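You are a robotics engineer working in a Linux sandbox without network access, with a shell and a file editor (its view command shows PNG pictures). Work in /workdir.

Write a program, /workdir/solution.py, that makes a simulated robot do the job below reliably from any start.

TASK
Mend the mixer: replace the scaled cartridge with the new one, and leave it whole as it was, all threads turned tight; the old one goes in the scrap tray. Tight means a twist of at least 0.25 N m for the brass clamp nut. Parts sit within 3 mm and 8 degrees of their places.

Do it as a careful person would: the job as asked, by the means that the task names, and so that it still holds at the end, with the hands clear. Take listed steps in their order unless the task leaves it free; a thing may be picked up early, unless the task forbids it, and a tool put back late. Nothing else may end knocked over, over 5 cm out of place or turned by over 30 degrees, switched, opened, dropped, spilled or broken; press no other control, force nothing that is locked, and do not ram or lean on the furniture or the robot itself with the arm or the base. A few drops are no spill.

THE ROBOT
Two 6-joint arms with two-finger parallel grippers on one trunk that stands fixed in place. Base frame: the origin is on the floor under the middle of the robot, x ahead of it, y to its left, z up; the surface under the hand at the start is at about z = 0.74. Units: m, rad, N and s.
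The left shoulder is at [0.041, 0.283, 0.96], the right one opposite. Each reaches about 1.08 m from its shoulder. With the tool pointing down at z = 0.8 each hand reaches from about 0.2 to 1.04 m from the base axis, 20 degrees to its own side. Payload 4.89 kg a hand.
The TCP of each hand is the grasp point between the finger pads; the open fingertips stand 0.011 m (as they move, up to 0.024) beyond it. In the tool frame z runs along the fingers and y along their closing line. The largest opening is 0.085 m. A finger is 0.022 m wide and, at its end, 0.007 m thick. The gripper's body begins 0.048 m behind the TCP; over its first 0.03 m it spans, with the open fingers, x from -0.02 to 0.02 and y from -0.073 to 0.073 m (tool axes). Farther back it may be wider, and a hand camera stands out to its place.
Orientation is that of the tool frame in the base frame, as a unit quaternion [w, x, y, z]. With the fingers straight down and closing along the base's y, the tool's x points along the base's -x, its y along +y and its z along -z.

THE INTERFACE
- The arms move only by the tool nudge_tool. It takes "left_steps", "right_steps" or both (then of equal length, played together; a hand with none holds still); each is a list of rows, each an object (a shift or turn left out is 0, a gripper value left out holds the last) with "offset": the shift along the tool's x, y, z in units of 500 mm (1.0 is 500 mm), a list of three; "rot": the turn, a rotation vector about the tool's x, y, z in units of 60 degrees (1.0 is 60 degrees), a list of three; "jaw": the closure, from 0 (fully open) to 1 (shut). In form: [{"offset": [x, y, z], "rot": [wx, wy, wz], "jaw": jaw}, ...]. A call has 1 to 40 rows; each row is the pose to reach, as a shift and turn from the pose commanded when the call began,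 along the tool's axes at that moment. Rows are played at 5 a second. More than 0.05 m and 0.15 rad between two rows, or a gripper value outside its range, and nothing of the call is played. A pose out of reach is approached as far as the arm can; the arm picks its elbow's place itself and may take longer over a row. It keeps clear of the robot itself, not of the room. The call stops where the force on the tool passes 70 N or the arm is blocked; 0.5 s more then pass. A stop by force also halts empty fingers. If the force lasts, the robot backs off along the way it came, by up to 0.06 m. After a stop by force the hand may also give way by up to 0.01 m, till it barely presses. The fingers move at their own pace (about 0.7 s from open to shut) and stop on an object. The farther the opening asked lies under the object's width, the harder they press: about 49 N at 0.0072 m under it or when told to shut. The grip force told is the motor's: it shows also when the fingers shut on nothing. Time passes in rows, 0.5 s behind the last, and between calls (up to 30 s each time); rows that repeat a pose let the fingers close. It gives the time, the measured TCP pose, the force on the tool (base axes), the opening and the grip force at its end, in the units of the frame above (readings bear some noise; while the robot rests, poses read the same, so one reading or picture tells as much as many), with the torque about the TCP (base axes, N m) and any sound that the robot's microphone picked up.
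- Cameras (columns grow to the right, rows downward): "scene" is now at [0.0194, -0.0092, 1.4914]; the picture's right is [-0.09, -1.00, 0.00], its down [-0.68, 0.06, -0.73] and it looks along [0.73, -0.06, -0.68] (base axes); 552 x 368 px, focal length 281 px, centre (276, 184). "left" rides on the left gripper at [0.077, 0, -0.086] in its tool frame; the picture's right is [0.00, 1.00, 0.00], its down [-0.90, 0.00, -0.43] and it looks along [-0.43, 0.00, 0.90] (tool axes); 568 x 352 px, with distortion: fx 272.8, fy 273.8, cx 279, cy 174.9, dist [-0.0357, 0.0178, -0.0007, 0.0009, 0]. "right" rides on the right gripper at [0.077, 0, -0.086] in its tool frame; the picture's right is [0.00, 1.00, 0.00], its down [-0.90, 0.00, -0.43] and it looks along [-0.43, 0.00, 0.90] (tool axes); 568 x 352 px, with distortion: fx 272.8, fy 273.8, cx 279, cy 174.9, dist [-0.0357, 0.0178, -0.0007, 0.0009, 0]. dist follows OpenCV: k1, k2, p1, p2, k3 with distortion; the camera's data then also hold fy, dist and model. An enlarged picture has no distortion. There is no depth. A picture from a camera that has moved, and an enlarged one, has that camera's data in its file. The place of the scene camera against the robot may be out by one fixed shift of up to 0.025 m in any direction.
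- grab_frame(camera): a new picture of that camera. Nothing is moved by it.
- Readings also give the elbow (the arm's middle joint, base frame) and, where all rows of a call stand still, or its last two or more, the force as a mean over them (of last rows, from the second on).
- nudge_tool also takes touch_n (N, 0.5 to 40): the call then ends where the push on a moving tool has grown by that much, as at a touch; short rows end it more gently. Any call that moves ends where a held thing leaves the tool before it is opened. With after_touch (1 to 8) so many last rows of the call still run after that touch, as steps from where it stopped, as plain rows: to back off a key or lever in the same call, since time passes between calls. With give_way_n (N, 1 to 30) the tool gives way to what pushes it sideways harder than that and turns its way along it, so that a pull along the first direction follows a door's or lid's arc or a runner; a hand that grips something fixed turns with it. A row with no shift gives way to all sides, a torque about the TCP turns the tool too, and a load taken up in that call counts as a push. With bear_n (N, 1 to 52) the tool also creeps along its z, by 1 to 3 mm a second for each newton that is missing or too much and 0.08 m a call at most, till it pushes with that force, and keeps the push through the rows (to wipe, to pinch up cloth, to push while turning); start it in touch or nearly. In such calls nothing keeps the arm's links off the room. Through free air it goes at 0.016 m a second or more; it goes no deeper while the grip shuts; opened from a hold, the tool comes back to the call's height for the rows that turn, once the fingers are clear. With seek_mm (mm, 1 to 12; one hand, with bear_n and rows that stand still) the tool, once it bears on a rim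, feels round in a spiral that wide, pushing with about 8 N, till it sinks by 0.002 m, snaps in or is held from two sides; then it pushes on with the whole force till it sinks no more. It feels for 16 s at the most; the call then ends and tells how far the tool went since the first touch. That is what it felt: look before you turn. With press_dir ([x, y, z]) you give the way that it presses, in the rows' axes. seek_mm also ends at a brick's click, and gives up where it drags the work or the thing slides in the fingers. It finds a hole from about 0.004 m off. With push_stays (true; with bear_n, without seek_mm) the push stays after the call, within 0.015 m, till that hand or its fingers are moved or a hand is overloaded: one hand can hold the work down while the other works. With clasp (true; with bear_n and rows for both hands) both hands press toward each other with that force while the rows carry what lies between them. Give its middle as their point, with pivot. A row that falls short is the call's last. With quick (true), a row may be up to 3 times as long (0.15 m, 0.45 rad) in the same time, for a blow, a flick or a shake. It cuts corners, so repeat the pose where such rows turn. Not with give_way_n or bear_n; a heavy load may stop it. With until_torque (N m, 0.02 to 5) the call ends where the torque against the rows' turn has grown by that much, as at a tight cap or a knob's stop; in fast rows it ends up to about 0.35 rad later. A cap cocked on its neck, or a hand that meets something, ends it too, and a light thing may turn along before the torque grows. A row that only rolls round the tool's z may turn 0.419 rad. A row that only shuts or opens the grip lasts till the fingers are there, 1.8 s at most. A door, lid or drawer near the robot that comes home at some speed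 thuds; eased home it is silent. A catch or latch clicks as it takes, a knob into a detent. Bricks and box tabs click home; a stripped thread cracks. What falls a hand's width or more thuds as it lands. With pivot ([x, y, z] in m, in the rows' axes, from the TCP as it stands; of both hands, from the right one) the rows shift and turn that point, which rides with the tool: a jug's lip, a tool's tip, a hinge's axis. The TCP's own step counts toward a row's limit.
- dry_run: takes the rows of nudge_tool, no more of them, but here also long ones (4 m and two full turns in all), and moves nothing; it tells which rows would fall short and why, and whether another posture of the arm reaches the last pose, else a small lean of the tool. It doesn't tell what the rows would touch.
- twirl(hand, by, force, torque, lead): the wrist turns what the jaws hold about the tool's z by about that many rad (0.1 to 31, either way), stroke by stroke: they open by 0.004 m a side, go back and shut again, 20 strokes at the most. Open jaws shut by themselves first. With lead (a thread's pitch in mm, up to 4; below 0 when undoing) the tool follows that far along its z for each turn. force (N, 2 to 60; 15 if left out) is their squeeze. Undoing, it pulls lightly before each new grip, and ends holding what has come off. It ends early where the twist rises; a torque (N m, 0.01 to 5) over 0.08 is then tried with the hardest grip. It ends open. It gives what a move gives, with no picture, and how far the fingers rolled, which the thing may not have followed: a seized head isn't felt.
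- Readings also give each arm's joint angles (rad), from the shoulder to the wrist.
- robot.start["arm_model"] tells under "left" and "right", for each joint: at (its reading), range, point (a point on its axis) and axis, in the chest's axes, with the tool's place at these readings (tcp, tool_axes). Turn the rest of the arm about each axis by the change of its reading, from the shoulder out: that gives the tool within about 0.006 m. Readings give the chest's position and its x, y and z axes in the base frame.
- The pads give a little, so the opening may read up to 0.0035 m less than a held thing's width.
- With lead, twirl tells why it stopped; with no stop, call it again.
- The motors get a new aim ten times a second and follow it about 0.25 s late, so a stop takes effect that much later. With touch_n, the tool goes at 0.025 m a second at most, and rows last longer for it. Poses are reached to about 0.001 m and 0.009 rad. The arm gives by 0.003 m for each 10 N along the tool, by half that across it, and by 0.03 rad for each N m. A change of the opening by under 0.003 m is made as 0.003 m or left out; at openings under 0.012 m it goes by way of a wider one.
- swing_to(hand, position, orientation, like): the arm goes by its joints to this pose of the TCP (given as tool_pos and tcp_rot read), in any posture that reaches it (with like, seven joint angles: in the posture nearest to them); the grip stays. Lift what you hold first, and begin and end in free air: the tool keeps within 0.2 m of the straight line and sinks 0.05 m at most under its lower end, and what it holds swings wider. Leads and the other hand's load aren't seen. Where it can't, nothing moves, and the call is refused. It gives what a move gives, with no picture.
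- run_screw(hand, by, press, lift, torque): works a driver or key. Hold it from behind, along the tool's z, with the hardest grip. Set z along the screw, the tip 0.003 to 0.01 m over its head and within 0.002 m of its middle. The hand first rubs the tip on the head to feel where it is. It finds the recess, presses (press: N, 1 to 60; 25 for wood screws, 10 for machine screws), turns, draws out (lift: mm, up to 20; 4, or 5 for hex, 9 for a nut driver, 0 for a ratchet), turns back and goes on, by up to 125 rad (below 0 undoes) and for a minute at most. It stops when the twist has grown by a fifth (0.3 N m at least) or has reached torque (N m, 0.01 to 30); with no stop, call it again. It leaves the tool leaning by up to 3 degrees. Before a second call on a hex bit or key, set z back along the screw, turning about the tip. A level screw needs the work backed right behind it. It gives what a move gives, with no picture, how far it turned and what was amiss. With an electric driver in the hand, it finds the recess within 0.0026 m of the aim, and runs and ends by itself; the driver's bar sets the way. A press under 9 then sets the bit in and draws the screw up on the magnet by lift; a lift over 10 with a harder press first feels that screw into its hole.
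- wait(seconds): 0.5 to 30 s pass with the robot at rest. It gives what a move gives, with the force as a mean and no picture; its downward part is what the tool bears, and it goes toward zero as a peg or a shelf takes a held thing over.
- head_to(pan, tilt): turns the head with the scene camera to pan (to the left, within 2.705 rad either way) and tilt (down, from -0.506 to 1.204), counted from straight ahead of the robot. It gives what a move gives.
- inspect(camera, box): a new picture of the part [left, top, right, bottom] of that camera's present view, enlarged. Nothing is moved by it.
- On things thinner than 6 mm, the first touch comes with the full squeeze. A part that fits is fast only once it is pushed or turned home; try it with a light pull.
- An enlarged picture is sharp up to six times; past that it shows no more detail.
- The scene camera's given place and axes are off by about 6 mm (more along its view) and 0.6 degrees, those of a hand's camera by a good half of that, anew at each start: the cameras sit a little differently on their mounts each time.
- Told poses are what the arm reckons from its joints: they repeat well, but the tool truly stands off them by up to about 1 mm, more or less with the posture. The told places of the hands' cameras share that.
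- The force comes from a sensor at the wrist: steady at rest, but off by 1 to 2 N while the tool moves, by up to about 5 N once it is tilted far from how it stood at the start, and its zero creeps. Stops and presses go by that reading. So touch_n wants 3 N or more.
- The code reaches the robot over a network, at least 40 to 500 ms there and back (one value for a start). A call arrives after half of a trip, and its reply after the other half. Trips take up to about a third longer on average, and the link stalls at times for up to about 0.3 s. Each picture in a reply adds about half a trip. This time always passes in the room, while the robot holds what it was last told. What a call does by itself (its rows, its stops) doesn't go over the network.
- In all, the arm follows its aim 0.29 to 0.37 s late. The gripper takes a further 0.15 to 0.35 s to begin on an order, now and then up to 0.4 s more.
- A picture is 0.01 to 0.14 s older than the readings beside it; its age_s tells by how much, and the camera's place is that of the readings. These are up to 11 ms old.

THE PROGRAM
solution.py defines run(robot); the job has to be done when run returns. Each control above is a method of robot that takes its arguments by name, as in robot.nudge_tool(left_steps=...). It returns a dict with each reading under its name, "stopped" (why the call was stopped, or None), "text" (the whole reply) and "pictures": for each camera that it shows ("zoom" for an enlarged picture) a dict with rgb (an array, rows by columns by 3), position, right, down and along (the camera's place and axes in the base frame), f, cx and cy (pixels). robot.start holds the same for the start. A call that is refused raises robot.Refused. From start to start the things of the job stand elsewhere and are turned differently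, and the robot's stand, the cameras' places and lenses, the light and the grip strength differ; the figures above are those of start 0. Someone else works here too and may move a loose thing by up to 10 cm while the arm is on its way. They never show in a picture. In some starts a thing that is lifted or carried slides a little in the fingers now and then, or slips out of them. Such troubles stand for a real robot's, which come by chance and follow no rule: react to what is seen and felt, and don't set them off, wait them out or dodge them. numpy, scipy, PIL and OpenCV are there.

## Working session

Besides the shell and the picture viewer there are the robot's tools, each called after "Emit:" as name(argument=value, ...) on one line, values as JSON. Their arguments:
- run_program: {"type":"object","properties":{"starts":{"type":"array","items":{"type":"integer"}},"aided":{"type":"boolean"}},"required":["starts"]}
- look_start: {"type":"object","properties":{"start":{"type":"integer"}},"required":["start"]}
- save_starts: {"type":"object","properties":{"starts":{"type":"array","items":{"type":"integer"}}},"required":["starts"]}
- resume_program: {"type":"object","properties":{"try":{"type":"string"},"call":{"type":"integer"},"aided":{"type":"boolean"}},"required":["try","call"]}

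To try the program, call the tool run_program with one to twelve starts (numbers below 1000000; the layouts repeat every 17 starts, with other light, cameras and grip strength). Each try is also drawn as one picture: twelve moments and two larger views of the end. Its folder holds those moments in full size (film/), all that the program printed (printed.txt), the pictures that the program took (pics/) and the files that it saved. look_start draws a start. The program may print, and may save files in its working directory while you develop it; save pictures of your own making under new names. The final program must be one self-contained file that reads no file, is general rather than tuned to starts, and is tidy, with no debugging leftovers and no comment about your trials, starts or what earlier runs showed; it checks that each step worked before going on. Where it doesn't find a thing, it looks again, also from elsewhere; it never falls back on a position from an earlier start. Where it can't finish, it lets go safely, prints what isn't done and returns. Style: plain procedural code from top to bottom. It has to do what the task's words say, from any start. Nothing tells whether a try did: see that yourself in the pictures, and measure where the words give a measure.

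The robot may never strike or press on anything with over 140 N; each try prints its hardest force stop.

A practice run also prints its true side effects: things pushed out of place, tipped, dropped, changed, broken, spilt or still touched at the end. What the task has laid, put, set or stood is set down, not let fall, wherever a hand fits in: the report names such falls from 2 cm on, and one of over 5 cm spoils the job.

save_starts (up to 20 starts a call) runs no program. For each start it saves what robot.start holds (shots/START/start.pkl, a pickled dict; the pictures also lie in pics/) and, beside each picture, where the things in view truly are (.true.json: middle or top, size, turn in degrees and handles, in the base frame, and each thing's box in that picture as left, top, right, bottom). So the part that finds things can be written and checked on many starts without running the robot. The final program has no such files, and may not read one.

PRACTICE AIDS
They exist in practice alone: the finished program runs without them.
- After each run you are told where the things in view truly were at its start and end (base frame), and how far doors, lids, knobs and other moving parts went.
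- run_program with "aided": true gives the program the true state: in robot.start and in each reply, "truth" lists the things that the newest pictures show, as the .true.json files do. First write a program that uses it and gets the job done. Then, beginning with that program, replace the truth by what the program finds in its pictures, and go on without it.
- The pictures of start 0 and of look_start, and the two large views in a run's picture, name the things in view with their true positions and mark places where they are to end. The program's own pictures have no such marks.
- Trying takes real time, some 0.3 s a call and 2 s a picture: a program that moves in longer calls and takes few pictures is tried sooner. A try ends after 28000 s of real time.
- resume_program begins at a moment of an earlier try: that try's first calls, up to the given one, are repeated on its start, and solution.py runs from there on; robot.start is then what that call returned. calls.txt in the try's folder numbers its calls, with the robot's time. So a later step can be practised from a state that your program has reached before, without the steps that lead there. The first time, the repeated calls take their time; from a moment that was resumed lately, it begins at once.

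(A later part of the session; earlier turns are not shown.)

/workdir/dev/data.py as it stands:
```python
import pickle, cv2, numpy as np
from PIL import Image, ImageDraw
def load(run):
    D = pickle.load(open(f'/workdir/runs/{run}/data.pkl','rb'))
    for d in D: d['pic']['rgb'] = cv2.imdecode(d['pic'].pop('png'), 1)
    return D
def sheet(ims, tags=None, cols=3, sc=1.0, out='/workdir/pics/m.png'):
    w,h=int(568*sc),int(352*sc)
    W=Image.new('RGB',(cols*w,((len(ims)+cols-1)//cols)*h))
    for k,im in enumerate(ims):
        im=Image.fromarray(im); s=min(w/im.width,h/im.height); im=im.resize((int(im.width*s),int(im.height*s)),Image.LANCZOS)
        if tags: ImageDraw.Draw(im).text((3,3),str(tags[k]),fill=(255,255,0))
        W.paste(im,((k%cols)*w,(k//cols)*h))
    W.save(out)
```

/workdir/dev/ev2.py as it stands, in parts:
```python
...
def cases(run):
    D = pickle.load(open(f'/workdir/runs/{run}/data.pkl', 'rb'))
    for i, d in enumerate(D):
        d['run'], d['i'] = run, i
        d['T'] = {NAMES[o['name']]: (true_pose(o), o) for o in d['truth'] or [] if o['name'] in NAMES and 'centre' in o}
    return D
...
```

```bash
cd /workdir && cat dev/p6_job.py
```

```text
# ---------------------------------------------------------------- loose parts

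def user_of(name):
    return "left" if name == OLD else "right"


def free_spots(name):
    """Places on the table with room for a part and the hand, the handiest first."""
    spots = carry_over(world["mixer"], [[x, y, 0.01] for x in np.arange(-0.25, 0.03, 0.03) for y in np.arange(-0.45, 0.3, 0.03)])
    spots = spots[distances(spots, [*world["fixtures"].values(), *other_parts(name)]) > 0.095]
    spots = [np.r_[spot[:2], TABLE] for spot in spots
             if reaches(user_of(name), hand_frame([*spot[:2], TABLE + 0.17], 0), 0.02)]
    return sorted(spots, key=lambda spot: apart(spot, carry_over(world["mixer"], [0, -0.15, 0])))


def plan_landing(hand, name, grasp, tilt, spots):
    """A pose in which the held part can be put on one of the spots with the hand tilted so, or None."""
    for spot in spots[:25]:
        for turn in (0, 0.8, -0.8, 1.57, -1.57, 2.3, -2.3):
            tool = hand_frame(np.zeros(3), heading(hand, hand_frame(spot, 0)) + turn, tilt)
            lowest = carry_over(tool @ grasp, MODELS[name]["points"])[:, 2].min()
            tool = shifted(tool, spot - np.r_[middle(name, tool @ grasp)[:2], lowest])
            way = [tool, backed(tool, 0.06), shifted(tool, UP * 0.09)]
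            aside, height = clearance(hand, way, WIDTH[name] + 0.02)
            if all(reaches(hand, pose, 0.004) for pose in way) and aside > 0.006 and height > -0.004 and \
                    clearance(hand, [tool], WIDTH[name], (name, grasp))[0] > 0.006:
                return tool @ grasp
    return None


def grip_choices(name, pose):
    """Ways to take a part, the best first: (hand, yaw, tilt, tilt to put it down with or None if it can be used so).

    A part that is upside down is first laid on its side.  The lever is turned about its handle's
    line, and is let go while it still leans, to sink onto its underside by itself.
    """
    axis = pose[:3, 2]
    level, fallen = abs(axis[2]) > 0.98, axis[2] < 0.7
    yaws = yaw_of(pose) + np.arange(24) * np.pi / 12 if level else np.arctan2(axis[1], axis[0]) + np.array([0, np.pi])
    choices = []
    for hand, yaw, tilt in itertools.product(SHOULDER, yaws, (0, 0.2, 0.36, 0.52, -0.25, -0.5, -0.8, -1.05)):
        pitch = np.arctan2(axis @ direction(yaw), axis[2])
        off_key = abs(wrap(yaw - yaw_of(pose))) if name in (LEVER, NEW) and level else 0
        cost = abs(tilt) + 0.1 * abs(wrap(yaw - heading(hand, hand_frame(pose[:3, 3], 0)))) + (hand != user_of(name))
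        if name == LEVER and level and abs(np.sin(off_key + fallen * np.pi / 2)) > (0.1 if fallen else 0.3):
            continue
        if hand == user_of(name) and (tilt >= 0 if name == OLD else tilt == 0 and axis[2] > 0.99 and off_key < 0.3):
            choices.append((cost + off_key, hand, yaw, tilt, None))
        choices.append((10 + cost, hand, yaw, tilt, tilt + pitch * (0.55 if name == LEVER and fallen else 1)))
        if abs(pitch) > 2.2:
            choices[-1] = (20 + cost, hand, yaw, tilt, tilt + wrap(pitch + np.pi / 2))
        choices.append((30 + cost, hand, yaw, tilt, tilt))
    return [choice[1:] for choice in sorted(choices, key=lambda choice: choice[0])
            if choice[4] is None or -1.15 < choice[4] < 0.56]


def grip_pose(name, pose, yaw, tilt):
    """The tool's pose on a part; a fallen lever is taken with the fingertips, past its handle."""
    if name == LEVER and pose[2, 2] < 0.7:
        return backed(hand_frame(carry_over(pose, UP * 0.0025), yaw, tilt), 0.014)
    return hand_frame(carry_over(pose, UP * (GRIP[name] if pose[2, 2] > 0.99 and tilt == 0 else 0.025)), yaw, tilt)


def plan_grip(name, pose):
    """The hand, its pose and opening for taking a part, and where to put the part first if it can't be used as it lies."""
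    spots = free_spots(name)
    for hand, yaw, tilt, final_tilt in grip_choices(name, pose):
        tool = grip_pose(name, pose, yaw, tilt)
        floor = min(carry_over(pose, MODELS[name]["points"])[:, 2].min(), ground(tool[:3, 3])[2])
        lift = max(0.0015 + floor - TABLE - clearance(hand, [tool], WIDTH[name])[1], 0)
        tool = shifted(tool, UP * lift)
        way = [backed(tool, back) for back in (0, 0.012, 0.025, 0.04)]
        if lift > 0.022 or not all(reaches(hand, step, 0.001) for step in way + [shifted(tool, UP * 0.04)]):
            continue
        for gap, margin in ((min(WIDTH[name] + 0.035, OPEN), 0.006), (WIDTH[name] + 0.012, 0.003)):
            if clearance(hand, way, gap)[0] > margin:
                if final_tilt is None:
                    return hand, tool, gap, None
                del world["places"][name]
                landing = plan_landing(hand, name, np.linalg.inv(tool) @ pose, final_tilt, spots)
                world["places"][name] = pose
                if landing is not None:
                    return hand, tool, gap, landing
                break
    raise GiveUp(f"no hand can get at the {name} where it lies")


def set_down(hand, landing):
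    """Put the held part down by touch so that it has this pose, draw the hand back and see that it lies there."""
    name, grasp = world["load"]
    planned = tool_for(landing, grasp)
    travel(hand, shifted(planned, UP * 0.035))
    seen = measure_grasp(hand)
    tool = shifted(tool_for(landing, world["load"][1]), UP * 0.03)
    if abs(tilt_of(tool) - tilt_of(planned)) > 0.06 and reaches(hand, tool) and clearance(hand, [tool], OPEN)[1] > 0.025:
        move(hand, tool)
    if not feel_down(hand, 0.055):
        raise Setback(f"the {name} didn't come down on the table")
    lowest = carry_over(held_pose(hand), MODELS[name]["points"])[:, 2].min()
    if seen and lowest > TABLE + 0.014:
        world["fixtures"]["something in the way"] = frame(np.r_[landing[:2, 3], TABLE]), [0.04, 0, lowest - TABLE], True
        raise Setback(f"something is in the way under the {name}")
    let_go(hand)
    move(hand, backed(tool_pose(hand), 0.06), 0.015)
    world["fixtures"].pop("something in the way", None)
    confirm(hand, name)


def confirm(hand, name):
    """Look at a loose part again and note its place; if it isn't there, it counts as lost."""
    before = world["places"].pop(name)
    world["lost_at"][name] = before[:3, 3]
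    score, pose, view = examine(hand, name, before)
    if score > SEEN:
        world["places"][name] = pose
        return view
    return None


def fetch(name):
    """Find a loose part, stand it up or bring it nearer if need be, and grip it ready for use."""
    for _ in range(20):
        if name not in world["places"]:
            search(name)
        pose = world["places"][name]
        hand, tool, gap, landing = plan_grip(name, pose)
        travel(hand, backed(tool, 0.06 if reaches(hand, backed(tool, 0.06)) else 0.04), gap)
        view = confirm(hand, name)
        if view is None:
            continue
        seen = world["places"][name]
        if name == NEW and landing is None and not key_in_sight(view, seen):
            world["places"][name] = seen @ frame(np.zeros(3), np.pi / 2)
            continue
        offset = middle(name, seen) - middle(name, pose)
        turned = abs(wrap(yaw_of(seen) - yaw_of(pose))) if name in (LEVER, NEW) and landing is None else 0
        if np.linalg.norm(offset) > 0.004 or seen[:3, 2] @ pose[:3, 2] < 0.994 or turned > 0.12:
            continue
        if move(hand, shifted(tool, offset * [1, 1, 0]), 0.005, touch_n=7):
            raise Setback(f"the fingers met something on their way to the {name}")
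        if name in (DOME, NUT) and landing is None:
            seen = frame(seen[:3, 3], yaw_of(tool))
        close_on(hand, name, seen)
        if landing is None:
            return
        set_down(hand, landing)
    raise GiveUp(f"the {name} couldn't be taken up")


def put_aside(hand):
    """Stand the held part on a free spot of the table."""
    name, grasp = world["load"]
    upright = np.arctan2(-grasp[0, 2], -grasp[2, 2])
    for tilt in (upright if -1.15 < upright < 0.56 else world["grip_tilt"], world["grip_tilt"]):
        landing = plan_landing(hand, name, grasp, tilt, free_spots(name))
        if landing is not None:
            return set_down(hand, landing)
    raise GiveUp(f"there is no room for the {name} on the table")


# ---------------------------------------------------------------- stripping the mixer

def is_on_mixer(name):
    return name in world["places"] and apart(middle(name, world["places"][name]), world["mixer"][:3, 3]) < 0.015


def look_on_mixer(name):
    """Note a part that is on the mixer; gives how far it stands above its seat, or None if it isn't there."""
    offset = measure_on_mixer("right", name)
    if offset is None:
        return None
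    world["places"][name] = on_mixer(SEAT[name]) @ offset
    return offset[2, 3] + max(lean_of(offset) - 0.05, 0) * WIDTH[name]


def grip_on_mixer(hand, name, yaw, tilt):
    pose = frame(on_mixer(max(world["places"][name][2, 3] - world["mixer"][2, 3], SEAT[name]))[:3, 3], yaw_of(world["mixer"]))
    tool = hand_frame(carry_over(pose, UP * GRIP[name]), yaw, tilt)
    if np.linalg.norm(tool_pose(hand)[:3, 3] - tool[:3, 3]) > 0.01:
        travel(hand, backed(tool, 0.03), min(WIDTH[name] + 0.03, OPEN))
    if move(hand, tool, 0.005, touch_n=7):
        raise Setback(f"the fingers met something on their way to the {name}")
    settle(hand, tool)
    close_on(hand, name, frame(pose[:3, 3], yaw) if name in (DOME, NUT) else pose)


def pull_off(hand, name):
    start = tool_pose(hand)[2, 3]
    for _ in range(9):
        nudge(hand, 0.003)
        if tool_pose(hand)[2, 3] > start + (0.012 if name in (OLD, NEW) else 0.004):
            return
    raise Setback(f"the {name} doesn't come off")


def unscrew(hand):
    """Undo the gripped nut stroke by stroke until a light pull lifts it."""
    for _ in range(12):
        roll(hand, -STROKE)
        start = tool_pose(hand)[2, 3]
        nudge(hand, 0.004)
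        if tool_pose(hand)[2, 3] > start + 0.0025:
            return
        nudge(hand, -0.004)
        let_go(hand, 0.015)
        roll(hand, STROKE)
        close_on(hand, NUT, frame(world["places"][NUT][:3, 3], yaw_of(tool_pose(hand))))
    raise Setback("the clamp nut doesn't come off")


def take_off(hand, name):
    """Free a part from the mixer and lift it clear."""
    facing = heading(hand, hover(hand))
    if name == NUT:
        grip_on_mixer(hand, name, facing - STROKE / 2, 0)
        unscrew(hand)
    else:
        grip_on_mixer(hand, name, *((facing, 0.3) if name == OLD else (yaw_of(world["mixer"]), 0)))
        pull_off(hand, name)
    rise = 0.025 if name == OLD else hover(hand)[2, 3] - tool_pose(hand)[2, 3]
    move(hand, shifted(tool_pose(hand), UP * rise), 0.008)


def strip(name):
    hand = "right"
    if not world["load"] and name not in world["places"]:
        search(name)
    if is_on_mixer(name):
        take_off(hand, name)
    if world["load"]:
        put_aside(hand)
    if name not in world["places"]:
        search(name)


def locate_tray(hand):
    """Look at the tray from above; if it isn't seen whole there, from other places."""
    near = world["tray"][:3, 3] if "tray" in world else carry_over(world["mixer"], [0, 0.25, 0])
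    for back, height, aside in ((0.05, 0.2, 0), (0.1, 0.28, 0), (0.1, 0.3, 0.15), (0.1, 0.3, -0.15), (0.25, 0.32, 0)):
        facing = heading(hand, hand_frame(near, 0))
        tool = hand_frame(near - direction(facing) * back + [0, aside, height], facing, 0.3)
        if reaches(hand, tool, 0.005) and clearance(hand, [tool], opening(hand), world["load"])[0] > 0.02:
            travel(hand, tool)
            if find_tray(look(hand)):
                return
    raise GiveUp("the scrap tray isn't to be seen")


def scrap_old_cartridge():
    hand = "left"
    if is_on_mixer(OLD):
        take_off(hand, OLD)
    elif not world["load"]:
        fetch(OLD)
    locate_tray(hand)
    landing = plan_landing(hand, OLD, world["load"][1], world["grip_tilt"], [world["tray"][:3, 3]])
    if landing is None:
        raise Setback("the old cartridge can't be put in the tray as it is held")
    set_down(hand, landing)
    if OLD not in world["places"]:
        search(OLD)
    locate_tray(hand)
    if apart(middle(OLD, world["places"][OLD]), world["tray"][:3, 3]) > 0.035:
        raise Setback("the old cartridge isn't in the tray")


# ---------------------------------------------------------------- building it up

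def above_seat(hand):
    return held_pose(hand)[2, 3] - on_mixer(SEAT[world["load"][0]])[2, 3]


def offer(hand, name):
    """Line the held part up over its seat and lower it until it bears there; if it catches, feel for the way in."""
    travel(hand, tool_for(on_mixer(hover(hand)[2, 3] - world["mixer"][2, 3] - GRIP[name]), frame([0, 0, GRIP[name]], 0, np.pi)))
    seen = measure_grasp(hand)
    grasp = world["load"][1]
    x, y, turn = DITHER[world["offers"][name] % len(DITHER)]
    world["offers"][name] += 1
    start = tool_for(on_mixer(ENTRY[name] + 0.006) @ frame([x, y, 0], turn), grasp)
    if not seen or abs(tilt_of(start)) > 0.2 or abs(grasp[2, 3] - GRIP[name]) > 0.007 or not reaches(hand, start):
        put_aside(hand)
        raise Setback(f"the {name} sat badly in the fingers")
    move(hand, start, 0.01)
    settle(hand, start)
    if not feel_down(hand, ENTRY[name] - SEAT[name] + 0.012):
        raise Setback(f"the {name} met nothing at its seat")
    if above_seat(hand) > PLAY[name]:
        play(hand, [np.eye(4)] * 3, bear_n=10, seek_mm=3)
    if above_seat(hand) > PLAY[name]:
        if world["offers"][name] % 2 == 0:
            back_off()
            put_aside(hand)
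        raise Setback(f"the {name} caught on an edge")


def press_from_above(hand, name):
    """Press on a part's top with the fingertips until it is home."""
    travel(hand, hover(hand), OPEN)
    play(hand, [np.eye(4)], {LEVER: 0.012, DOME: 0.03, NEW: 0.025}[name])
    top = on_mixer(SEAT[name] + (0.035 if name == NEW else MODELS[name]["height"]))[2, 3]
    if feel_down(hand, tool_pose(hand)[2, 3] - top - 0.016):
        push_down(hand, 48)
    move(hand, hover(hand), 0.005)


def is_home(name):
    """Seen at its seat, and, where it snaps on, last heard doing so."""
    above = look_on_mixer(name)
    if above is None:
        world["lost_at"][name] = world["places"].pop(name)[:3, 3]
        raise Setback(f"the {name} isn't on the mixer")
    return above < 0.0025 and (name in (NEW, NUT) or world["sounds"][-1:] == ["snap"])


def push_on(name):
    """Fit the new cartridge, the dome or the lever."""
    hand = "right"
    if not world["load"]:
        fetch(name)
    offer(hand, name)
    world["sounds"].clear()
    push_down(hand, 18)
    if name == NEW and above_seat(hand) > 0.006:
        raise Setback("the new cartridge's key isn't in the notch")
    let_go(hand)
    move(hand, hand_frame(hover(hand)[:3, 3], yaw_of(tool_pose(hand))), 0.01)
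    for _ in range(3):
        if is_home(name):
            return
        press_from_above(hand, name)
    if not is_home(name) and world["places"][name][2, 3] > on_mixer(SEAT[name] + 0.001)[2, 3]:
        take_off(hand, name)
        raise Setback(f"the {name} didn't go home")


def screw_on_nut():
    hand = "right"
    if not world["load"]:
        fetch(NUT)
    offer(hand, NUT)
    let_go(hand, 0.015)
    facing = heading(hand, hover(hand))
    move(hand, hand_frame(on_mixer(tool_pose(hand)[2, 3] - world["mixer"][2, 3])[:3, 3], facing + STROKE / 2))
    grip_on_mixer(hand, NUT, facing + STROKE / 2, 0)
    feel_down(hand, 0.005)
    for _ in range(8):
        if roll(hand, STROKE, 0.2, until_torque=0.25):
            break
        let_go(hand, 0.015)
        roll(hand, -STROKE)
        close_on(hand, NUT, frame(world["places"][NUT][:3, 3], yaw_of(tool_pose(hand))))
    twist = 0.0
    for _ in range(12):
        if twist < TIGHT:
            play(hand, [frame(np.zeros(3), 0.04)] * 4)
            twist = world["reading"][hand + "_torque"][2]
    let_go(hand)
    move(hand, hand_frame(hover(hand)[:3, 3], yaw_of(tool_pose(hand))), 0.01)
    if not is_home(NUT) or twist < TIGHT:
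        take_off(hand, NUT)
        raise Setback("the clamp nut didn't come tight on its seat")


# ---------------------------------------------------------------- the job

def survey():
    hand = "right"
    world["places"].pop(NEW, None)
    find_mixer(hand)
    travel(hand, aim(hand, on_mixer(0)[:3, 3], 0.45, 0.3, yaw_of(world["mixer"])))
    view = look(hand)
    find_leaflet(view)
    find_tray(view)
    for pose in spot_in_view(hand, NEW, view)[:1]:
        world["places"][NEW] = pose
    calibrate(hand)
    if NEW not in world["places"]:
        search(NEW)


def back_off():
    """After a setback: take the strain off, lift the hand clear, and see whether a lost part stayed on the mixer."""
    hand = world["busy"]
    tool = tool_pose(hand)
    at_mixer = apart(tool[:3, 3], world["mixer"][:3, 3]) < 0.06 if "mixer" in world else False
    clear = shifted(tool, UP * np.clip((hover(hand)[2, 3] if at_mixer else TABLE + 0.1) - tool[2, 3], 0, 0.1))
    move(hand, clear, 0.008)
    for name, point in list(world["lost_at"].items()):
        if not world["load"] and name not in world["places"] and apart(point, world["mixer"][:3, 3]) < 0.06:
            look_on_mixer(name)


def persist(step, *arguments):
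    for attempt in range(8):
        try:
            if attempt:
                back_off()
            return step(*arguments)
        except Setback as trouble:
            print("Trying again:", trouble)
    raise GiveUp("it went wrong too often")


def leave():
    """Put down whatever is held and take both hands clear."""
    if world["load"]:
        persist(put_aside, world["busy"])
    persist(rest, world["busy"])


def run(robot):
    world.clear()
    world.update(robot=robot, reading=robot.start, cameras={}, fixtures={}, places={}, lost_at={}, sounds=[],
                 offers=dict.fromkeys(SHAPES, 0), load=None, busy="right", rest_force=0.0)
    for hand in SHOULDER:
        picture = robot.start["pictures"][hand]
        height, width = picture["rgb"].shape[:2]
        lens = camera_of(picture, np.zeros(6))
        world["cameras"][hand] = dict(
            lens=lens, mount=np.linalg.inv(tool_pose(hand)) @ lens["pose"], size=np.array([width, height]),
            grey=np.median(picture["rgb"][:height // 2, width // 4:-width // 4], (0, 1)), correction=np.zeros(6))

    steps = [("find the mixer", survey),
             ("take off the lever", strip, LEVER),
             ("take off the dome cover", strip, DOME),
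             ("undo the clamp nut", strip, NUT),
             ("put the old cartridge in the scrap tray", scrap_old_cartridge),
             ("fit the new cartridge", push_on, NEW),
             ("tighten the clamp nut", screw_on_nut),
             ("fit the dome cover", push_on, DOME),
             ("fit the lever", push_on, LEVER)]
    try:
        while steps:
            persist(*steps[0][1:])
            print("Done:", steps.pop(0)[0])
    except GiveUp as reason:
        print(f"Stopped, as {reason}. Not done: " + "; ".join(step[0] for step in steps))
    try:
        leave()
    except GiveUp as reason:
        print(f"The hands aren't clear, as {reason}")
```

```bash
cd /workdir && cat dev/dbg.py dev/inj.py dev/cfg.py dev/sum.sh dev/ed.py dev/ev2.py dev/t_sc2.py dev/t_plan.py; ls runs | tail -25
```

```text
# ================= development hooks (not part of the final program)
import pickle, time, traceback, sys
np.set_printoptions(precision=4, suppress=True, linewidth=200)
_D = dict(data=[], truth={}, n=0, calls=0)
_NAMES = {'tap lever': LEVER, 'dome cover': DOME, 'brass clamp nut': NUT, 'new cartridge': NEW, 'scaled cartridge': OLD}
def _stack():
    f = sys._getframe(2); out = []
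    while f and f.f_code.co_name not in ('persist', 'run'):
        if not f.f_code.co_name.startswith(('_', '<')): out.append(f.f_code.co_name)
        f = f.f_back
    return '<'.join(out[:4])
class _Proxy:
    def __init__(s, r): s.r = r; s.start = r.start; s.Refused = r.Refused
    def nudge_tool(s, **k):
        if 'seek_mm' in k: print('     SEEK')
        r = s.r.nudge_tool(**k); h = 'left' if 'left_steps' in k else 'right'; _D['calls'] += 1
        old = world['reading']; world['reading'] = r; T = tool_pose(h); world['reading'] = old
        ex = [l for l in r['text'].split('\n') if not l.startswith(('t:', 'left_', 'right_', 'chest', 'head pan', 'right joints', 'left joints', 'truth', 'stopped'))]
        print(f"#{_D['calls']} [{r['t']:.0f}] {_stack()[5:]} {h[0]} {T[:3,3]} y{np.degrees(yaw_of(T)):.1f} t{np.degrees(tilt_of(T)):.1f} F{r[h+'_contact_force']} Tz{r[h+'_torque'][2]} w{r[h+'_grip_width']} {(r['stopped'] or '').split('hand):')[-1].split(';')[0][:70]} {' | '.join(ex)[:200]}")
        return r
    def inspect(s, **k):
        r = s.r.inspect(**k); h = k['camera']; _D['calls'] += 1
        for o in r.get('truth', []):
            if o['name'] in _NAMES and 'centre' in o: _D['truth'][_NAMES[o['name']]] = o
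        pic = dict(r['pictures']['zoom']); pic['jpg'] = cv2.imencode('.jpg', pic.pop('rgb'), [1, 96])[1]
        c = world['cameras'][h]
        _D['data'].append(dict(tag=_stack()[5:], call=_D['calls'], hand=h, pic=pic, truth=r.get('truth'), tool=tool_pose(h), w=opening(h), grey=c['grey'], fix=c['correction'].copy(), fits=[],
            world={k: pickle.loads(pickle.dumps(world.get(k))) for k in ('mixer', 'places', 'fixtures', 'load')}))
        return r
_fit = fit
def fit(view, name, guesses, *a, **k):
    s, T = _fit(view, name, guesses, *a, **k); o = _D['truth'].get(name)
    _D['data'][-1]['fits'].append((name, s, T))
    print(f"     fit#{len(_D['data'])-1} {_stack()} {name} s={s:.2f} p={T[:3,3]} yaw={np.degrees(yaw_of(T)):.1f} lean={np.degrees(lean_of(T)):.1f}", f"TRUE {o['centre']} z0={o['foot_top_z'][0]} yaw={np.degrees(wrap(np.radians(o['yaw']+90))):.0f} tilt={o['tilt']}" if o else '')
    return s, T
_offer = offer
def offer(hand, name):
    try: _offer(hand, name)
    finally:
        if world['load']: g = world['load'][1]; print(f"     OFFER {name} above={above_seat(hand)*1e3:.1f} grasp={g[:3,3]*1e3} tilt={np.degrees(np.arctan2(-g[0,2],-g[2,2])):.1f} spin={np.degrees(np.arctan2(g[1,0],g[1,1])):.1f}")
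_lom = look_on_mixer
def look_on_mixer(name):
    r = _lom(name); print(f"     ONMIXER {name} {r if r is None else round(r*1e3,2)} {world['sounds']}"); return r
_cal = calibrate
def calibrate(hand):
    _cal(hand); print('     CAL', world['cameras'][hand]['correction'], world['mixer'][:3, 3], np.degrees(yaw_of(world['mixer'])), {k: v[0][:3, 3] for k, v in world['fixtures'].items() if k == 'leaflet'}, world.get('tray', np.eye(4))[:3, 3])
_run = run
def run(robot):
    try: _run(_Proxy(robot))
    except Exception: print('CRASH', traceback.format_exc())
    pickle.dump(_D['data'], open('data.pkl', 'wb'))
    print('END' + ' ' * 2500)

# ================= drop injection (development only)
_I = dict(rng=None, left=3, armed=None)
_nudge0 = _Proxy.nudge_tool
def _nudge(s, **k):
    if _I['rng'] is None: _I['rng'] = np.random.default_rng(int(abs(np.array(s.start['right_tool_pos']) @ [1e4, 1e6, 1e8])) + SALT)
    rng = _I['rng']; h = 'left' if 'left_steps' in k else 'right'; rows = k[h + '_steps']; tag = _stack()
    far = np.linalg.norm(rows[-1]['offset'][:2]) > 0.1 and tool_pose(h)[2, 3] > 0.85
    over = 'move<offer' in tag and 'settle' not in tag and 'feel' not in tag or 'move<take_off' in tag
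    p = 0 if not world['load'] or not _I['left'] or len(k) > 1 else P_FAR.get(world['load'][0], 0) * far + P_OVER.get(world['load'][0], 0) * over
    if rng.random() >= p: return _nudge0(s, **k)
    _I['left'] -= 1; n = int(rng.integers(max(1, len(rows) // 3), len(rows) + 1)); name = world['load'][0]
    pitch = rng.choice([0, rng.uniform(-1.2, 0.5), rng.uniform(-1.2, -0.6)]) if far else rng.uniform(-0.15, 0.15)
    rows = [dict(r) for r in rows[:n]]; m = int(abs(pitch) / 0.1) + 1
    R0 = Rotation.from_rotvec(np.array(rows[-1]['rot']) * np.pi / 3)
    for j in range(1, m + 1): rows.append(dict(offset=rows[n - 1]['offset'], rot=((R0 * Rotation.from_rotvec([0, -pitch * j / m, 0])).as_rotvec() * 3 / np.pi).tolist()))
    rows += [dict(rows[-1], jaw=0.0)] * 8
    print(f'     INJECT {name} far={far} pitch={pitch:.2f}')
    _nudge0(s, **{h + '_steps': rows[:40]})
    back = [dict(offset=[0, 0, -0.06], rot=[0, 0, 0])] * 4
    r = _nudge0(s, **{h + '_steps': back + [dict(back[0], jaw=1.0)] * 8} if far else {h + '_steps': [dict(offset=[0, 0, -0.02 * j], rot=[0, 0, 0]) for j in range(1, 3)]})
    if not far: r = dict(r, stopped='the held thing left the tool')
    return r
_Proxy.nudge_tool = _nudge
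SALT = 1; P_FAR = {LEVER: 0.6, DOME: 0.3, NUT: 0.3, NEW: 0.3, OLD: 0.25}; P_OVER = {}
#!/bin/bash
for f in "$@"; do echo "== $f"; grep -E "Trying|Stopped|CRASH|Error|OFFER|ONMIXER|CAL|aren't clear|INJECT|SEEK" $f/printed.txt | cut -c1-190; done
def sub(f,a,b):
    s=open(f).read(); assert s.count(a)==1,(f,a,s.count(a)); open(f,'w').write(s.replace(a,b))
def func(f,name,new):
    import re
    s=open(f).read(); m=re.search(r'^def '+name+r'\(.*?(?=^\S|\Z)', s.replace('\ndef '+name+'(', '\ndef '+name+'(',1), re.S|re.M)
    i=s.index('def '+name+'(') if s.startswith('def '+name+'(') else s.index('\ndef '+name+'(')+1
    m=re.search(r'\n\n\n(?=\S)', s[i:]); j=i+m.start()+1 if m else len(s)
    open(f,'w').write(s[:i]+new.strip('\n')+'\n'+s[j:] if new.strip() else s[:i]+s[j+2:])
import sys, pickle, os, glob
from data import sheet
src = ''.join(open(f'/workdir/dev/{f}').read() for f in ('p0_head.py','p1_geom.py','p2_vis.py','p3_plan.py','p4_motion.py','p5_find.py','p6_job.py'))
exec(src)
np.set_printoptions(precision=2, suppress=True, linewidth=200)
NAMES = {'tap lever': LEVER, 'dome cover': DOME, 'brass clamp nut': NUT, 'new cartridge': NEW, 'scaled cartridge': OLD}
def true_pose(o):
    name = NAMES[o['name']]; a = np.radians(o['yaw'] - 90)
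    c = np.array(o['centre']) - direction(a) * {LEVER: 0.0325, NEW: 0.0015, OLD: 0.0015}.get(name, 0); c[2] = o['foot_top_z'][0]
    return frame(c, a + np.pi)
def cases(run):
    D = pickle.load(open(f'/workdir/runs/{run}/data.pkl', 'rb'))
    for i, d in enumerate(D):
        d['run'], d['i'] = run, i
        d['T'] = {NAMES[o['name']]: (true_pose(o), o) for o in d['truth'] or [] if o['name'] in NAMES and 'centre' in o}
    return D
def view_of(d):
    if 'rgb' not in d['pic']: d['pic']['rgb'] = cv2.imdecode(d['pic']['jpg'], 1)
    return dict(make_view(d['pic'], d['grey'], d['fix'], d['tool'], d['w']), picture=d['pic'])
def draw(d, fits=None, sc=2):
    v = view_of(d); im = np.clip(d['pic']['rgb'] * (130 / d['grey']), 0, 255).astype('u1')
    im = cv2.resize(im, None, fx=sc, fy=sc, interpolation=cv2.INTER_CUBIC)
    for name, s, T in (d['fits'][-1:] if fits is None else fits):
        for u in image_outline(v, name, T)[1]: cv2.circle(im, tuple(np.round((u + .5) * sc - .5).astype(int).tolist()), max(1, sc // 2 + (sc == 2)) , (0, 255, 0), -1)
    return im
def show(ds, cols=3, sc=1.1):
    sheet([draw(d) for d in ds], [f"{d['run']} {d['i']} {d['tag'][:40]} " + ' '.join('%.2f' % f[1] for f in d['fits']) for d in ds], cols, sc)
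if __name__ == '__main__':
    ds = []
    for a in sys.argv[1:]:
        run, ids = a.split(':'); D = cases(run); ds += [D[int(i)] for i in ids.split(',')]
    show(ds, *((2, 1.4) if len(ds) <= 4 else (3, 1.1) if len(ds) <= 9 else (4, 0.85)))
from ev2 import *
import collections
S=collections.defaultdict(list)
for run in sorted(os.path.basename(p) for a in sys.argv[1:] for p in glob.glob('/workdir/runs/'+a)):
    for d in cases(run):
        if not d['fits']: continue
        name,s0,T=d['fits'][-1]
        if name not in d['T']: ok=False
        else:
            o=d['T'][name][1]; P=carry_over(T,MODELS[name]['points']); c=(P.min(0)+P.max(0))/2
            ok=np.linalg.norm(c-o['centre'])<0.012
        v=view_of(d)
        tag='<'.join(d['tag'].split('<')[:2])
        fr=np.array([0.003, 0.001, 0.003, 0.01, 0.08, 0.1]) if 'grasp' in tag else np.array([0.0001, 0.0001, 0.005, 0.01, 0.01, 0.1]) if 'on_mixer' in tag else np.array([0.01, 0.01, 0.003, 0.06, 0.06, 0.3]) if len(d['fits'])==1 else np.array([0.01, 0.01, 0.0003, 0.0006, 0.0006, 0.3])
        s,T2=refine(v,name,T,fr,d['tool'][:3,:3] if 'grasp' in tag else np.eye(3))
        _,px,nr,share=image_outline(v,name,T2)
        r=agreement(v['ridges'],px[:,None]+nr[:,None]*np.array([-1,0,1.])[:,None],nr).max(1).mean()*min(share/0.6,1) if len(px) else 0
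        S[(tag,name,bool(ok))].append((s,r,np.linalg.norm(middle(name,T2)-middle(name,T))*1e3))
for k in sorted(S):
    a=np.array(S[k]); print(k,len(a),'s',np.percentile(a[:,0],[0,50,100]),'r',np.percentile(a[:,1],[0,50,100]),'moved',np.percentile(a[:,2],[50,100]))
from ev2 import *
import time
D=cases('019_start12'); w=[d for d in D if 'set_down' in d['tag']][0]['world']
world.update(w); world['places']={}; world['load']=None
rng=np.random.default_rng(0)
for name in sys.argv[1:] or (LEVER,):
  for place in ([0.7,-0.25,TABLE],[0.55,-0.15,TABLE],[0.85,-0.35,TABLE],[0.5,0.15,TABLE]):
    for pose in resting_poses(name,np.array(place),3):
        t=time.time(); out=[]
        for k in range(5):
            world['places'][name]=pose
            try: hand,tool,gap,landing=plan_grip(name,pose)
            except GiveUp: out.append('GIVEUP'); break
            if landing is None: out.append(f'use({hand[0]})'); break
            t2=tool_for(landing,np.linalg.inv(tool)@pose)
            out.append(f"{hand[0]} g{gap*1e3:.0f} t{tilt_of(tool):.2f}>{tilt_of(t2):.2f} lean{np.degrees(lean_of(landing)):.0f}")
            pose=landing
            if 0.2<lean_of(pose)<0.9: pose=frame([*pose[:2,3],TABLE],np.arctan2(pose[1,0],pose[0,0]))
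        print(name,place[:2],' | '.join(out),f'{time.time()-t:.1f}s')
018_start1
019_start10
019_start12
019_start14
019_start15
019_start16
019_start2
019_start3
019_start4
019_start5
019_start6
019_start8
019_start9
020_start15
020_start17
020_start18
020_start19
020_start20
020_start21
020_start22
020_start23
020_start24
020_start25
020_start26
020_start27
```

```bash
cd /workdir && dev/sum.sh runs/020_start{15,18,19,22,23,24,25,26,27} | grep -v -E "CAL|ONMIXER|OFFER" | cut -c1-150; grep -n "left the tool" runs/020_start2{2,4}/printed.txt | cut -c1-220
```

```text
== runs/020_start15
     INJECT lever far=True pitch=-0.70
Trying again: the lever slipped out of the fingers
     INJECT dome cover far=True pitch=-0.88
Trying again: the dome cover slipped out of the fingers
Trying again: the right hand didn't get to its place
Trying again: the right hand didn't get to its place
Trying again: the right hand didn't get to its place
Trying again: the right hand didn't get to its place
Trying again: the right hand didn't get to its place
Trying again: the right hand didn't get to its place
Trying again: the right hand didn't get to its place
Stopped, as it went wrong too often. Not done: take off the dome cover; undo the clamp nut; put the old cartridge in the scrap tray; fit the new cartr
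== runs/020_start18
     INJECT lever far=True pitch=0.48
Trying again: the lever slipped out of the fingers
     INJECT dome cover far=True pitch=-0.07
Trying again: the dome cover slipped out of the fingers
     INJECT clamp nut far=True pitch=0.00
Trying again: the clamp nut slipped out of the fingers
Stopped, as the clamp nut isn't to be found. Not done: undo the clamp nut; put the old cartridge in the scrap tray; fit the new cartridge; tighten the
== runs/020_start19
     INJECT lever far=True pitch=0.00
Trying again: the lever slipped out of the fingers
Trying again: the fingers missed the lever
Trying again: the fingers missed the lever
Trying again: the fingers missed the lever
Trying again: the fingers missed the lever
Trying again: the fingers missed the lever
Trying again: the fingers missed the lever
Trying again: the fingers missed the lever
Stopped, as it went wrong too often. Not done: take off the lever; take off the dome cover; undo the clamp nut; put the old cartridge in the scrap tra
== runs/020_start22
Trying again: the lever slipped out of the fingers
     INJECT dome cover far=True pitch=-1.00
Trying again: the old cartridge slipped out of the fingers
Trying again: the clamp nut slipped out of the fingers
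     SEEK
Trying again: stopped in row 3 (right hand): the held thing left the tool; the commanded pose is now the measured one
     INJECT lever far=True pitch=0.00
Trying again: the lever slipped out of the fingers
     INJECT lever far=True pitch=0.45
Trying again: the lever slipped out of the fingers
Trying again: the lever slipped out of the fingers
     SEEK
== runs/020_start23
     INJECT lever far=True pitch=-0.04
Trying again: the lever slipped out of the fingers
     INJECT clamp nut far=True pitch=-0.95
     INJECT new cartridge far=True pitch=0.00
Trying again: the new cartridge slipped out of the fingers
Stopped, as no hand can get at the new cartridge where it lies. Not done: fit the new cartridge; tighten the clamp nut; fit the dome cover; fit the le
== runs/020_start24
     INJECT lever far=True pitch=-0.41
     INJECT clamp nut far=True pitch=0.00
Trying again: the clamp nut slipped out of the fingers
Trying again: stopped in row 3 (right hand): the held thing left the tool; the commanded pose is now the measured one
     INJECT lever far=True pitch=0.00
Trying again: the lever slipped out of the fingers
Trying again: the fingers met something on their way to the lever
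Trying again: the fingers met something on their way to the lever
Trying again: the fingers met something on their way to the lever
Trying again: the fingers met something on their way to the lever
Trying again: the fingers met something on their way to the lever
Trying again: the fingers met something on their way to the lever
Trying again: the fingers met something on their way to the lever
Stopped, as it went wrong too often. Not done: fit the lever
== runs/020_start25
     INJECT lever far=True pitch=-0.47
Trying again: the lever slipped out of the fingers
     INJECT clamp nut far=True pitch=0.31
Trying again: the clamp nut slipped out of the fingers
     INJECT dome cover far=True pitch=0.00
Trying again: the dome cover slipped out of the fingers
Trying again: the fingers missed the lever
Trying again: the fingers missed the lever
Trying again: the fingers missed the lever
Trying again: the fingers missed the lever
Trying again: the fingers missed the lever
Trying again: the fingers missed the lever
Trying again: stopped in row 1 (right hand): the force on the tool passed its limit at 70 N (the readings are from after the stop); the commanded pose
Stopped, as no hand can get at the lever where it lies. Not done: fit the lever
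== runs/020_start26
Trying again: the lever slipped out of the fingers
     INJECT dome cover far=True pitch=-1.01
     INJECT old cartridge far=True pitch=-0.83
Trying again: the old cartridge slipped out of the fingers
Stopped, as no hand can get at the old cartridge where it lies. Not done: put the old cartridge in the scrap tray; fit the new cartridge; tighten the 
== runs/020_start27
     INJECT lever far=True pitch=0.00
Trying again: the lever slipped out of the fingers
Stopped, as no hand can get at the lever where it lies. Not done: fit the lever
runs/020_start22/printed.txt:36:#41 [58] move<travel<set_down r [ 0.6293 -0.2196  0.8697] y6.5 t-0.0 F[-0.1, 0.6, 0.7] Tz0.01 w0.0191  the held thing left the tool heard: thud
runs/020_start22/printed.txt:142:#141 [243] move<take_off<scrap_old_cartridge l [ 0.7001 -0.0398  0.9002] y-26.4 t17.2 F[0.0, 0.5, 0.4] Tz-0.04 w0.0155  the held thing left the tool 
runs/020_start22/printed.txt:231:#221 [386] move<travel<offer r [ 0.7179 -0.3399  0.864 ] y0.2 t-0.1 F[-0.1, 0.1, 0.0] Tz-0.03 w0.037  the held thing left the tool 
runs/020_start22/printed.txt:337:#317 [585] nudge<push_down<press_from_above r [ 0.7002 -0.0404  0.8855] y-0.0 t0.0 F[-0.5, 1.0, 0.5] Tz-0.02 w0.0277  the held thing left the tool 
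runs/020_start22/printed.txt:338:Trying again: stopped in row 3 (right hand): the held thing left the tool; the commanded pose is now the measured one
runs/020_start22/printed.txt:510:#490 [879] move<travel<set_down r [ 0.6882 -0.3069  0.8593] y22.4 t-28.9 F[0.4, -0.6, -1.0] Tz-0.06 w0.0205  the held thing left the tool 
runs/020_start24/printed.txt:276:#263 [473] nudge<push_down<press_from_above r [0.8491 0.0091 0.8853] y0.2 t-0.0 F[0.1, 1.2, 0.8] Tz-0.03 w0.0285  the held thing left the tool 
runs/020_start24/printed.txt:277:Trying again: stopped in row 3 (right hand): the held thing left the tool; the commanded pose is now the measured one
```

View /workdir/runs/020_start22/film.png

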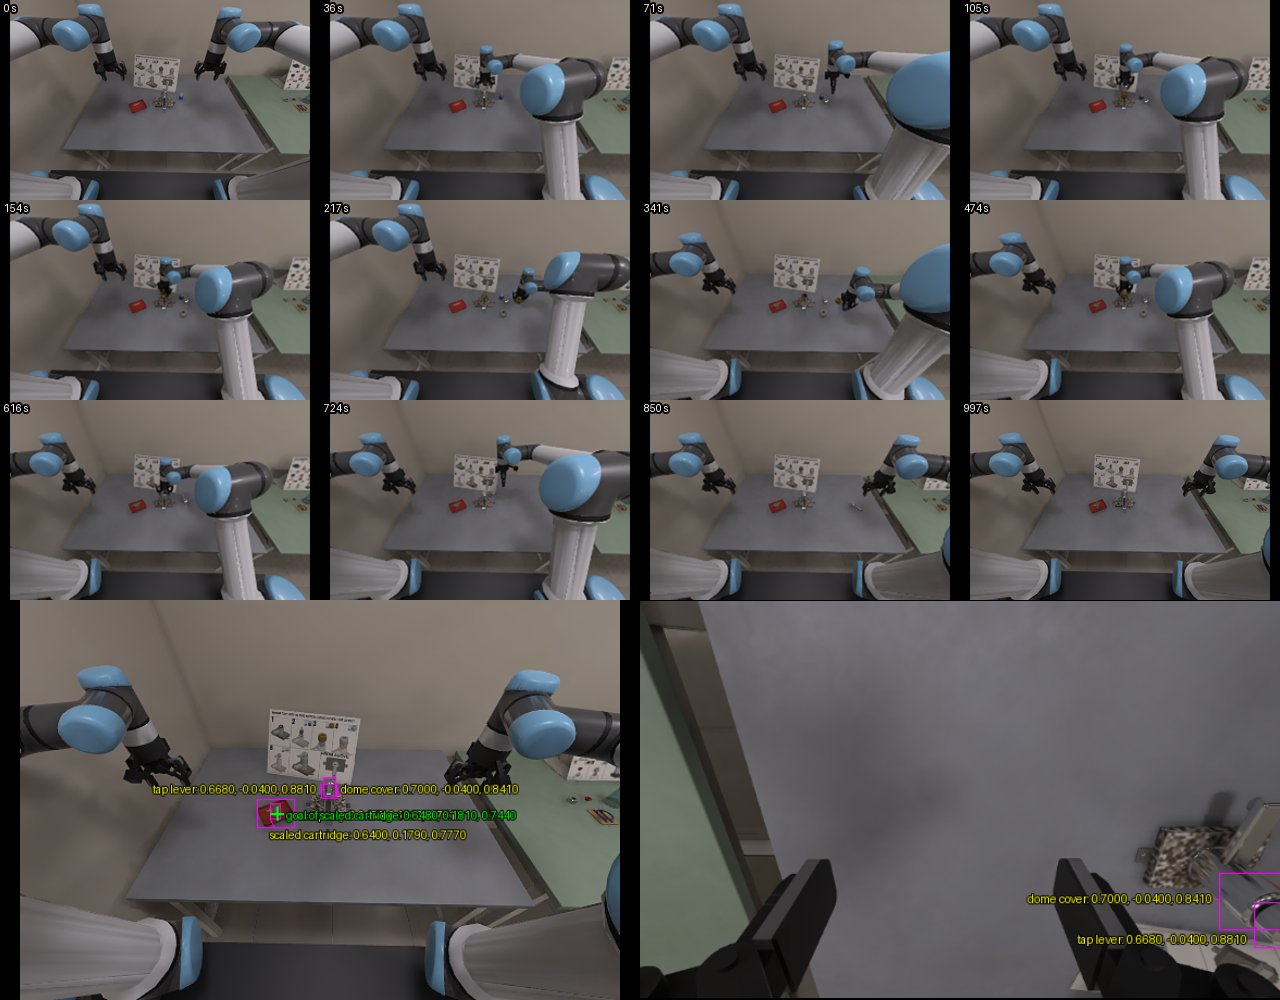

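```bash
cd /workdir && for s in 19 26 27; do echo == $s; grep -E "fit#.*(spot_in_view|search)" runs/020_start$s/printed.txt | grep lever | head -12 | sed 's/examine<//; s/TRUE/T/' | cut -c1-170; done; tail -12 runs/020_start18/printed.txt | cut -c1-200; ls runs/020_start18
```

```text
== 19
     fit#19 spot_in_view<search<strip lever s=0.38 p=[ 0.7229 -0.0527  0.7839] yaw=-11.8 lean=171.0 T [0.848, -0.105, 0.758] z0=0.726 yaw=141 tilt=90
     fit#20 spot_in_view<search<strip lever s=0.29 p=[ 0.9375 -0.2074  0.7641] yaw=-91.5 lean=92.2 T [0.848, -0.105, 0.758] z0=0.726 yaw=141 tilt=90
     fit#21 spot_in_view<search<strip lever s=0.18 p=[ 0.8864 -0.0309  0.7635] yaw=-166.8 lean=90.3 T [0.848, -0.105, 0.758] z0=0.726 yaw=141 tilt=90
     fit#22 spot_in_view<search<strip lever s=0.38 p=[ 0.7255 -0.0049  0.7637] yaw=-9.3 lean=92.0 T [0.848, -0.105, 0.758] z0=0.726 yaw=141 tilt=90
     fit#23 search<strip lever s=0.42 p=[ 0.7006 -0.0425  0.7642] yaw=168.7 lean=92.2 T [0.848, -0.105, 0.758] z0=0.726 yaw=141 tilt=90
     fit#24 search<strip lever s=0.35 p=[0.7083 0.0168 0.8033] yaw=164.5 lean=174.8 T [0.848, -0.105, 0.758] z0=0.726 yaw=141 tilt=90
     fit#26 spot_in_view<search<strip lever s=0.33 p=[0.88   0.0368 0.7645] yaw=-5.7 lean=94.2 T [0.848, -0.105, 0.758] z0=0.726 yaw=141 tilt=90
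     fit#27 spot_in_view<search<strip lever s=0.32 p=[ 0.8211 -0.1124  0.7634] yaw=136.2 lean=89.7 T [0.848, -0.105, 0.758] z0=0.726 yaw=141 tilt=90
     fit#28 spot_in_view<search<strip lever s=0.38 p=[ 0.7252 -0.0589  0.7829] yaw=3.1 lean=170.3 T [0.848, -0.105, 0.758] z0=0.726 yaw=141 tilt=90
     fit#29 spot_in_view<search<strip lever s=0.40 p=[ 0.7709 -0.0417  0.805 ] yaw=75.3 lean=175.6 T [0.848, -0.105, 0.758] z0=0.726 yaw=141 tilt=90
     fit#30 search<strip lever s=0.44 p=[ 0.7744 -0.042   0.7837] yaw=170.6 lean=91.8 T [0.848, -0.105, 0.758] z0=0.726 yaw=141 tilt=90
     fit#31 search<strip lever s=0.32 p=[ 0.7346 -0.0464  0.7849] yaw=59.3 lean=173.0 T [0.848, -0.105, 0.758] z0=0.726 yaw=141 tilt=90
== 26
     fit#19 spot_in_view<search<strip lever s=0.33 p=[ 0.8215 -0.0993  0.7632] yaw=174.0 lean=89.2 T [0.899, -0.299, 0.758] z0=0.726 yaw=84 tilt=90
     fit#20 spot_in_view<search<strip lever s=0.38 p=[ 0.8179 -0.0235  0.7638] yaw=174.1 lean=89.2 T [0.899, -0.299, 0.758] z0=0.726 yaw=84 tilt=90
     fit#21 spot_in_view<search<strip lever s=0.41 p=[ 0.7125 -0.1481  0.7389] yaw=-104.6 lean=2.1 T [0.899, -0.299, 0.758] z0=0.726 yaw=84 tilt=90
     fit#21 spot_in_view<search<strip lever s=0.37 p=[ 0.7133 -0.1479  0.74  ] yaw=-104.5 lean=0.0 T [0.899, -0.299, 0.758] z0=0.726 yaw=84 tilt=90
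     fit#22 spot_in_view<search<strip lever s=0.38 p=[ 0.9789 -0.1689  0.7646] yaw=130.7 lean=95.5 T [0.899, -0.299, 0.758] z0=0.726 yaw=84 tilt=90
     fit#23 search<strip lever s=0.37 p=[ 0.8292 -0.0082  0.764 ] yaw=-12.8 lean=87.6 T [0.899, -0.299, 0.758] z0=0.726 yaw=84 tilt=90
     fit#25 spot_in_view<search<strip lever s=0.38 p=[ 0.8025 -0.0311  0.7641] yaw=-179.5 lean=90.4 T [0.899, -0.299, 0.758] z0=0.726 yaw=84 tilt=90
     fit#26 spot_in_view<search<strip lever s=0.43 p=[ 0.7136 -0.1491  0.7396] yaw=-42.6 lean=3.7 T [0.899, -0.299, 0.758] z0=0.726 yaw=84 tilt=90
     fit#26 spot_in_view<search<strip lever s=0.34 p=[ 0.7131 -0.1471  0.74  ] yaw=-39.2 lean=0.0 T [0.899, -0.299, 0.758] z0=0.726 yaw=84 tilt=90
     fit#27 spot_in_view<search<strip lever s=0.40 p=[ 0.78   -0.0473  0.7393] yaw=-43.5 lean=2.5 T [0.899, -0.299, 0.758] z0=0.726 yaw=84 tilt=90
     fit#27 spot_in_view<search<strip lever s=0.39 p=[ 0.7808 -0.0481  0.74  ] yaw=-44.2 lean=0.0 T [0.899, -0.299, 0.758] z0=0.726 yaw=84 tilt=90
     fit#28 spot_in_view<search<strip lever s=0.31 p=[ 0.8577 -0.0775  0.7638] yaw=-11.5 lean=89.8 T [0.899, -0.299, 0.758] z0=0.726 yaw=84 tilt=90
== 27
     fit#13 spot_in_view<search<strip lever s=0.34 p=[0.6322 0.1104 0.7643] yaw=168.9 lean=94.7 T [0.75, -0.104, 0.769] z0=0.73 yaw=-19 tilt=158
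     fit#14 spot_in_view<search<strip lever s=0.43 p=[ 0.7661 -0.0022  0.8036] yaw=29.3 lean=174.7 T [0.75, -0.104, 0.769] z0=0.73 yaw=-19 tilt=158
     fit#15 spot_in_view<search<strip lever s=0.41 p=[ 0.7684 -0.0789  0.7827] yaw=-80.1 lean=92.2 T [0.75, -0.104, 0.769] z0=0.73 yaw=-19 tilt=158
     fit#16 spot_in_view<search<strip lever s=0.33 p=[0.6519 0.1615 0.7636] yaw=2.4 lean=90.1 T [0.75, -0.104, 0.769] z0=0.73 yaw=-19 tilt=158
     fit#17 search<strip lever s=0.38 p=[ 0.7614 -0.0076  0.8046] yaw=-92.4 lean=174.0 T [0.75, -0.104, 0.769] z0=0.73 yaw=-19 tilt=158
#171 [296] move<travel<overlook r [ 0.7441 -0.498   0.9758] y57.8 t-8.2 F[-0.2, 0.5, 0.8] Tz0.01 w0.0852  
#173 [299] move<travel<overlook r [ 0.4428 -0.494   0.9761] y44.5 t-8.8 F[0.6, 0.6, 0.6] Tz0.01 w0.0852  
#174 [300] move<travel<overlook r [ 0.4441 -0.4961  0.976 ] y44.6 t-8.5 F[-0.1, 0.8, 0.6] Tz0.01 w0.0852  
#176 [303] move<travel<rest r [ 0.4999 -0.4193  1.0388] y-0.1 t0.1 F[0.2, 0.4, 0.8] Tz0.0 w0.0852  
#177 [304] move<travel<rest r [ 0.4997 -0.4202  1.0407] y0.0 t0.1 F[-0.7, 0.0, 0.1] Tz0.0 w0.0852  
#178 [308] move<travel<overlook l [0.7497 0.4002 0.9749] y84.8 t-8.6 F[-0.2, 0.2, 0.7] Tz0.01 w0.0852  
#180 [310] move<travel<overlook l [0.4507 0.4005 0.9742] y93.0 t-8.8 F[-0.2, 0.0, 0.2] Tz0.01 w0.0852  
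#181 [312] move<travel<overlook l [0.4511 0.4003 0.9741] y92.9 t-8.3 F[-0.3, 0.2, 0.4] Tz0.01 w0.0852  
Stopped, as the clamp nut isn't to be found. Not done: undo the clamp nut; put the old cartridge in the scrap tray; fit the new cartridge; tighten the clamp nut; fit the dome cover; fit the lever
#183 [316] move<travel<rest l [0.4994 0.4202 1.04  ] y-0.1 t0.0 F[-0.3, -0.2, -0.1] Tz-0.01 w0.0852  
#184 [317] move<travel<rest l [0.5005 0.4202 1.04  ] y-0.0 t0.0 F[-0.4, -0.6, -0.2] Tz-0.01 w0.0852  
END                                                                                                                                                                                                     
calls.txt
data.pkl
film
film.png
pics
printed.txt
solution.py
```

```bash
cd /workdir/dev && python ev2.py 020_start19:18,19,25,27 020_start27:12,14 020_start26:18,21,27 && cp ../pics/m.png ../pics/m1.png; grep -n -A3 "INJECT clamp" ../runs/020_start18/printed.txt | cut -c1-200; python - <<'E'
from ev2 import *
D=cases('020_start18')
for d in D[-22:]: print(d['i'], d['tag'][:30], [ (o['name'],o['centre']) for o in d['truth'] if 'nut' in o['name']])
E
```

```text
117:     INJECT clamp nut far=True pitch=0.00
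118-#116 [204] move<travel<set_down r [ 0.6948 -0.0754  0.9266] y120.8 t0.3 F[0.0, 0.6, 0.4] Tz0.01 w0.0852  heard: thud
119-#117 [208] move<travel<set_down r [ 0.6946 -0.0756  0.9567] y120.8 t0.3 F[0.0, -0.2, 0.1] Tz0.0 w0.0  heard: thud
120-Trying again: the clamp nut slipped out of the fingers
20 examine<spot_in_view<search [('brass clamp nut', [0.7, -0.04, 0.841])]
21 examine<search<strip [('brass clamp nut', [0.7, -0.04, 0.841])]
22 measure_on_mixer<look_on_mixer []
23 search<strip []
24 search<strip []
25 search<strip []
26 search<strip []
27 search<strip []
28 search<strip []
29 search<strip []
30 search<strip []
31 search<strip []
32 search<strip []
33 search<strip []
34 search<strip []
35 search<strip []
36 search<strip []
37 search<strip []
38 search<strip []
39 search<strip []
40 search<strip []
41 search<strip []
```

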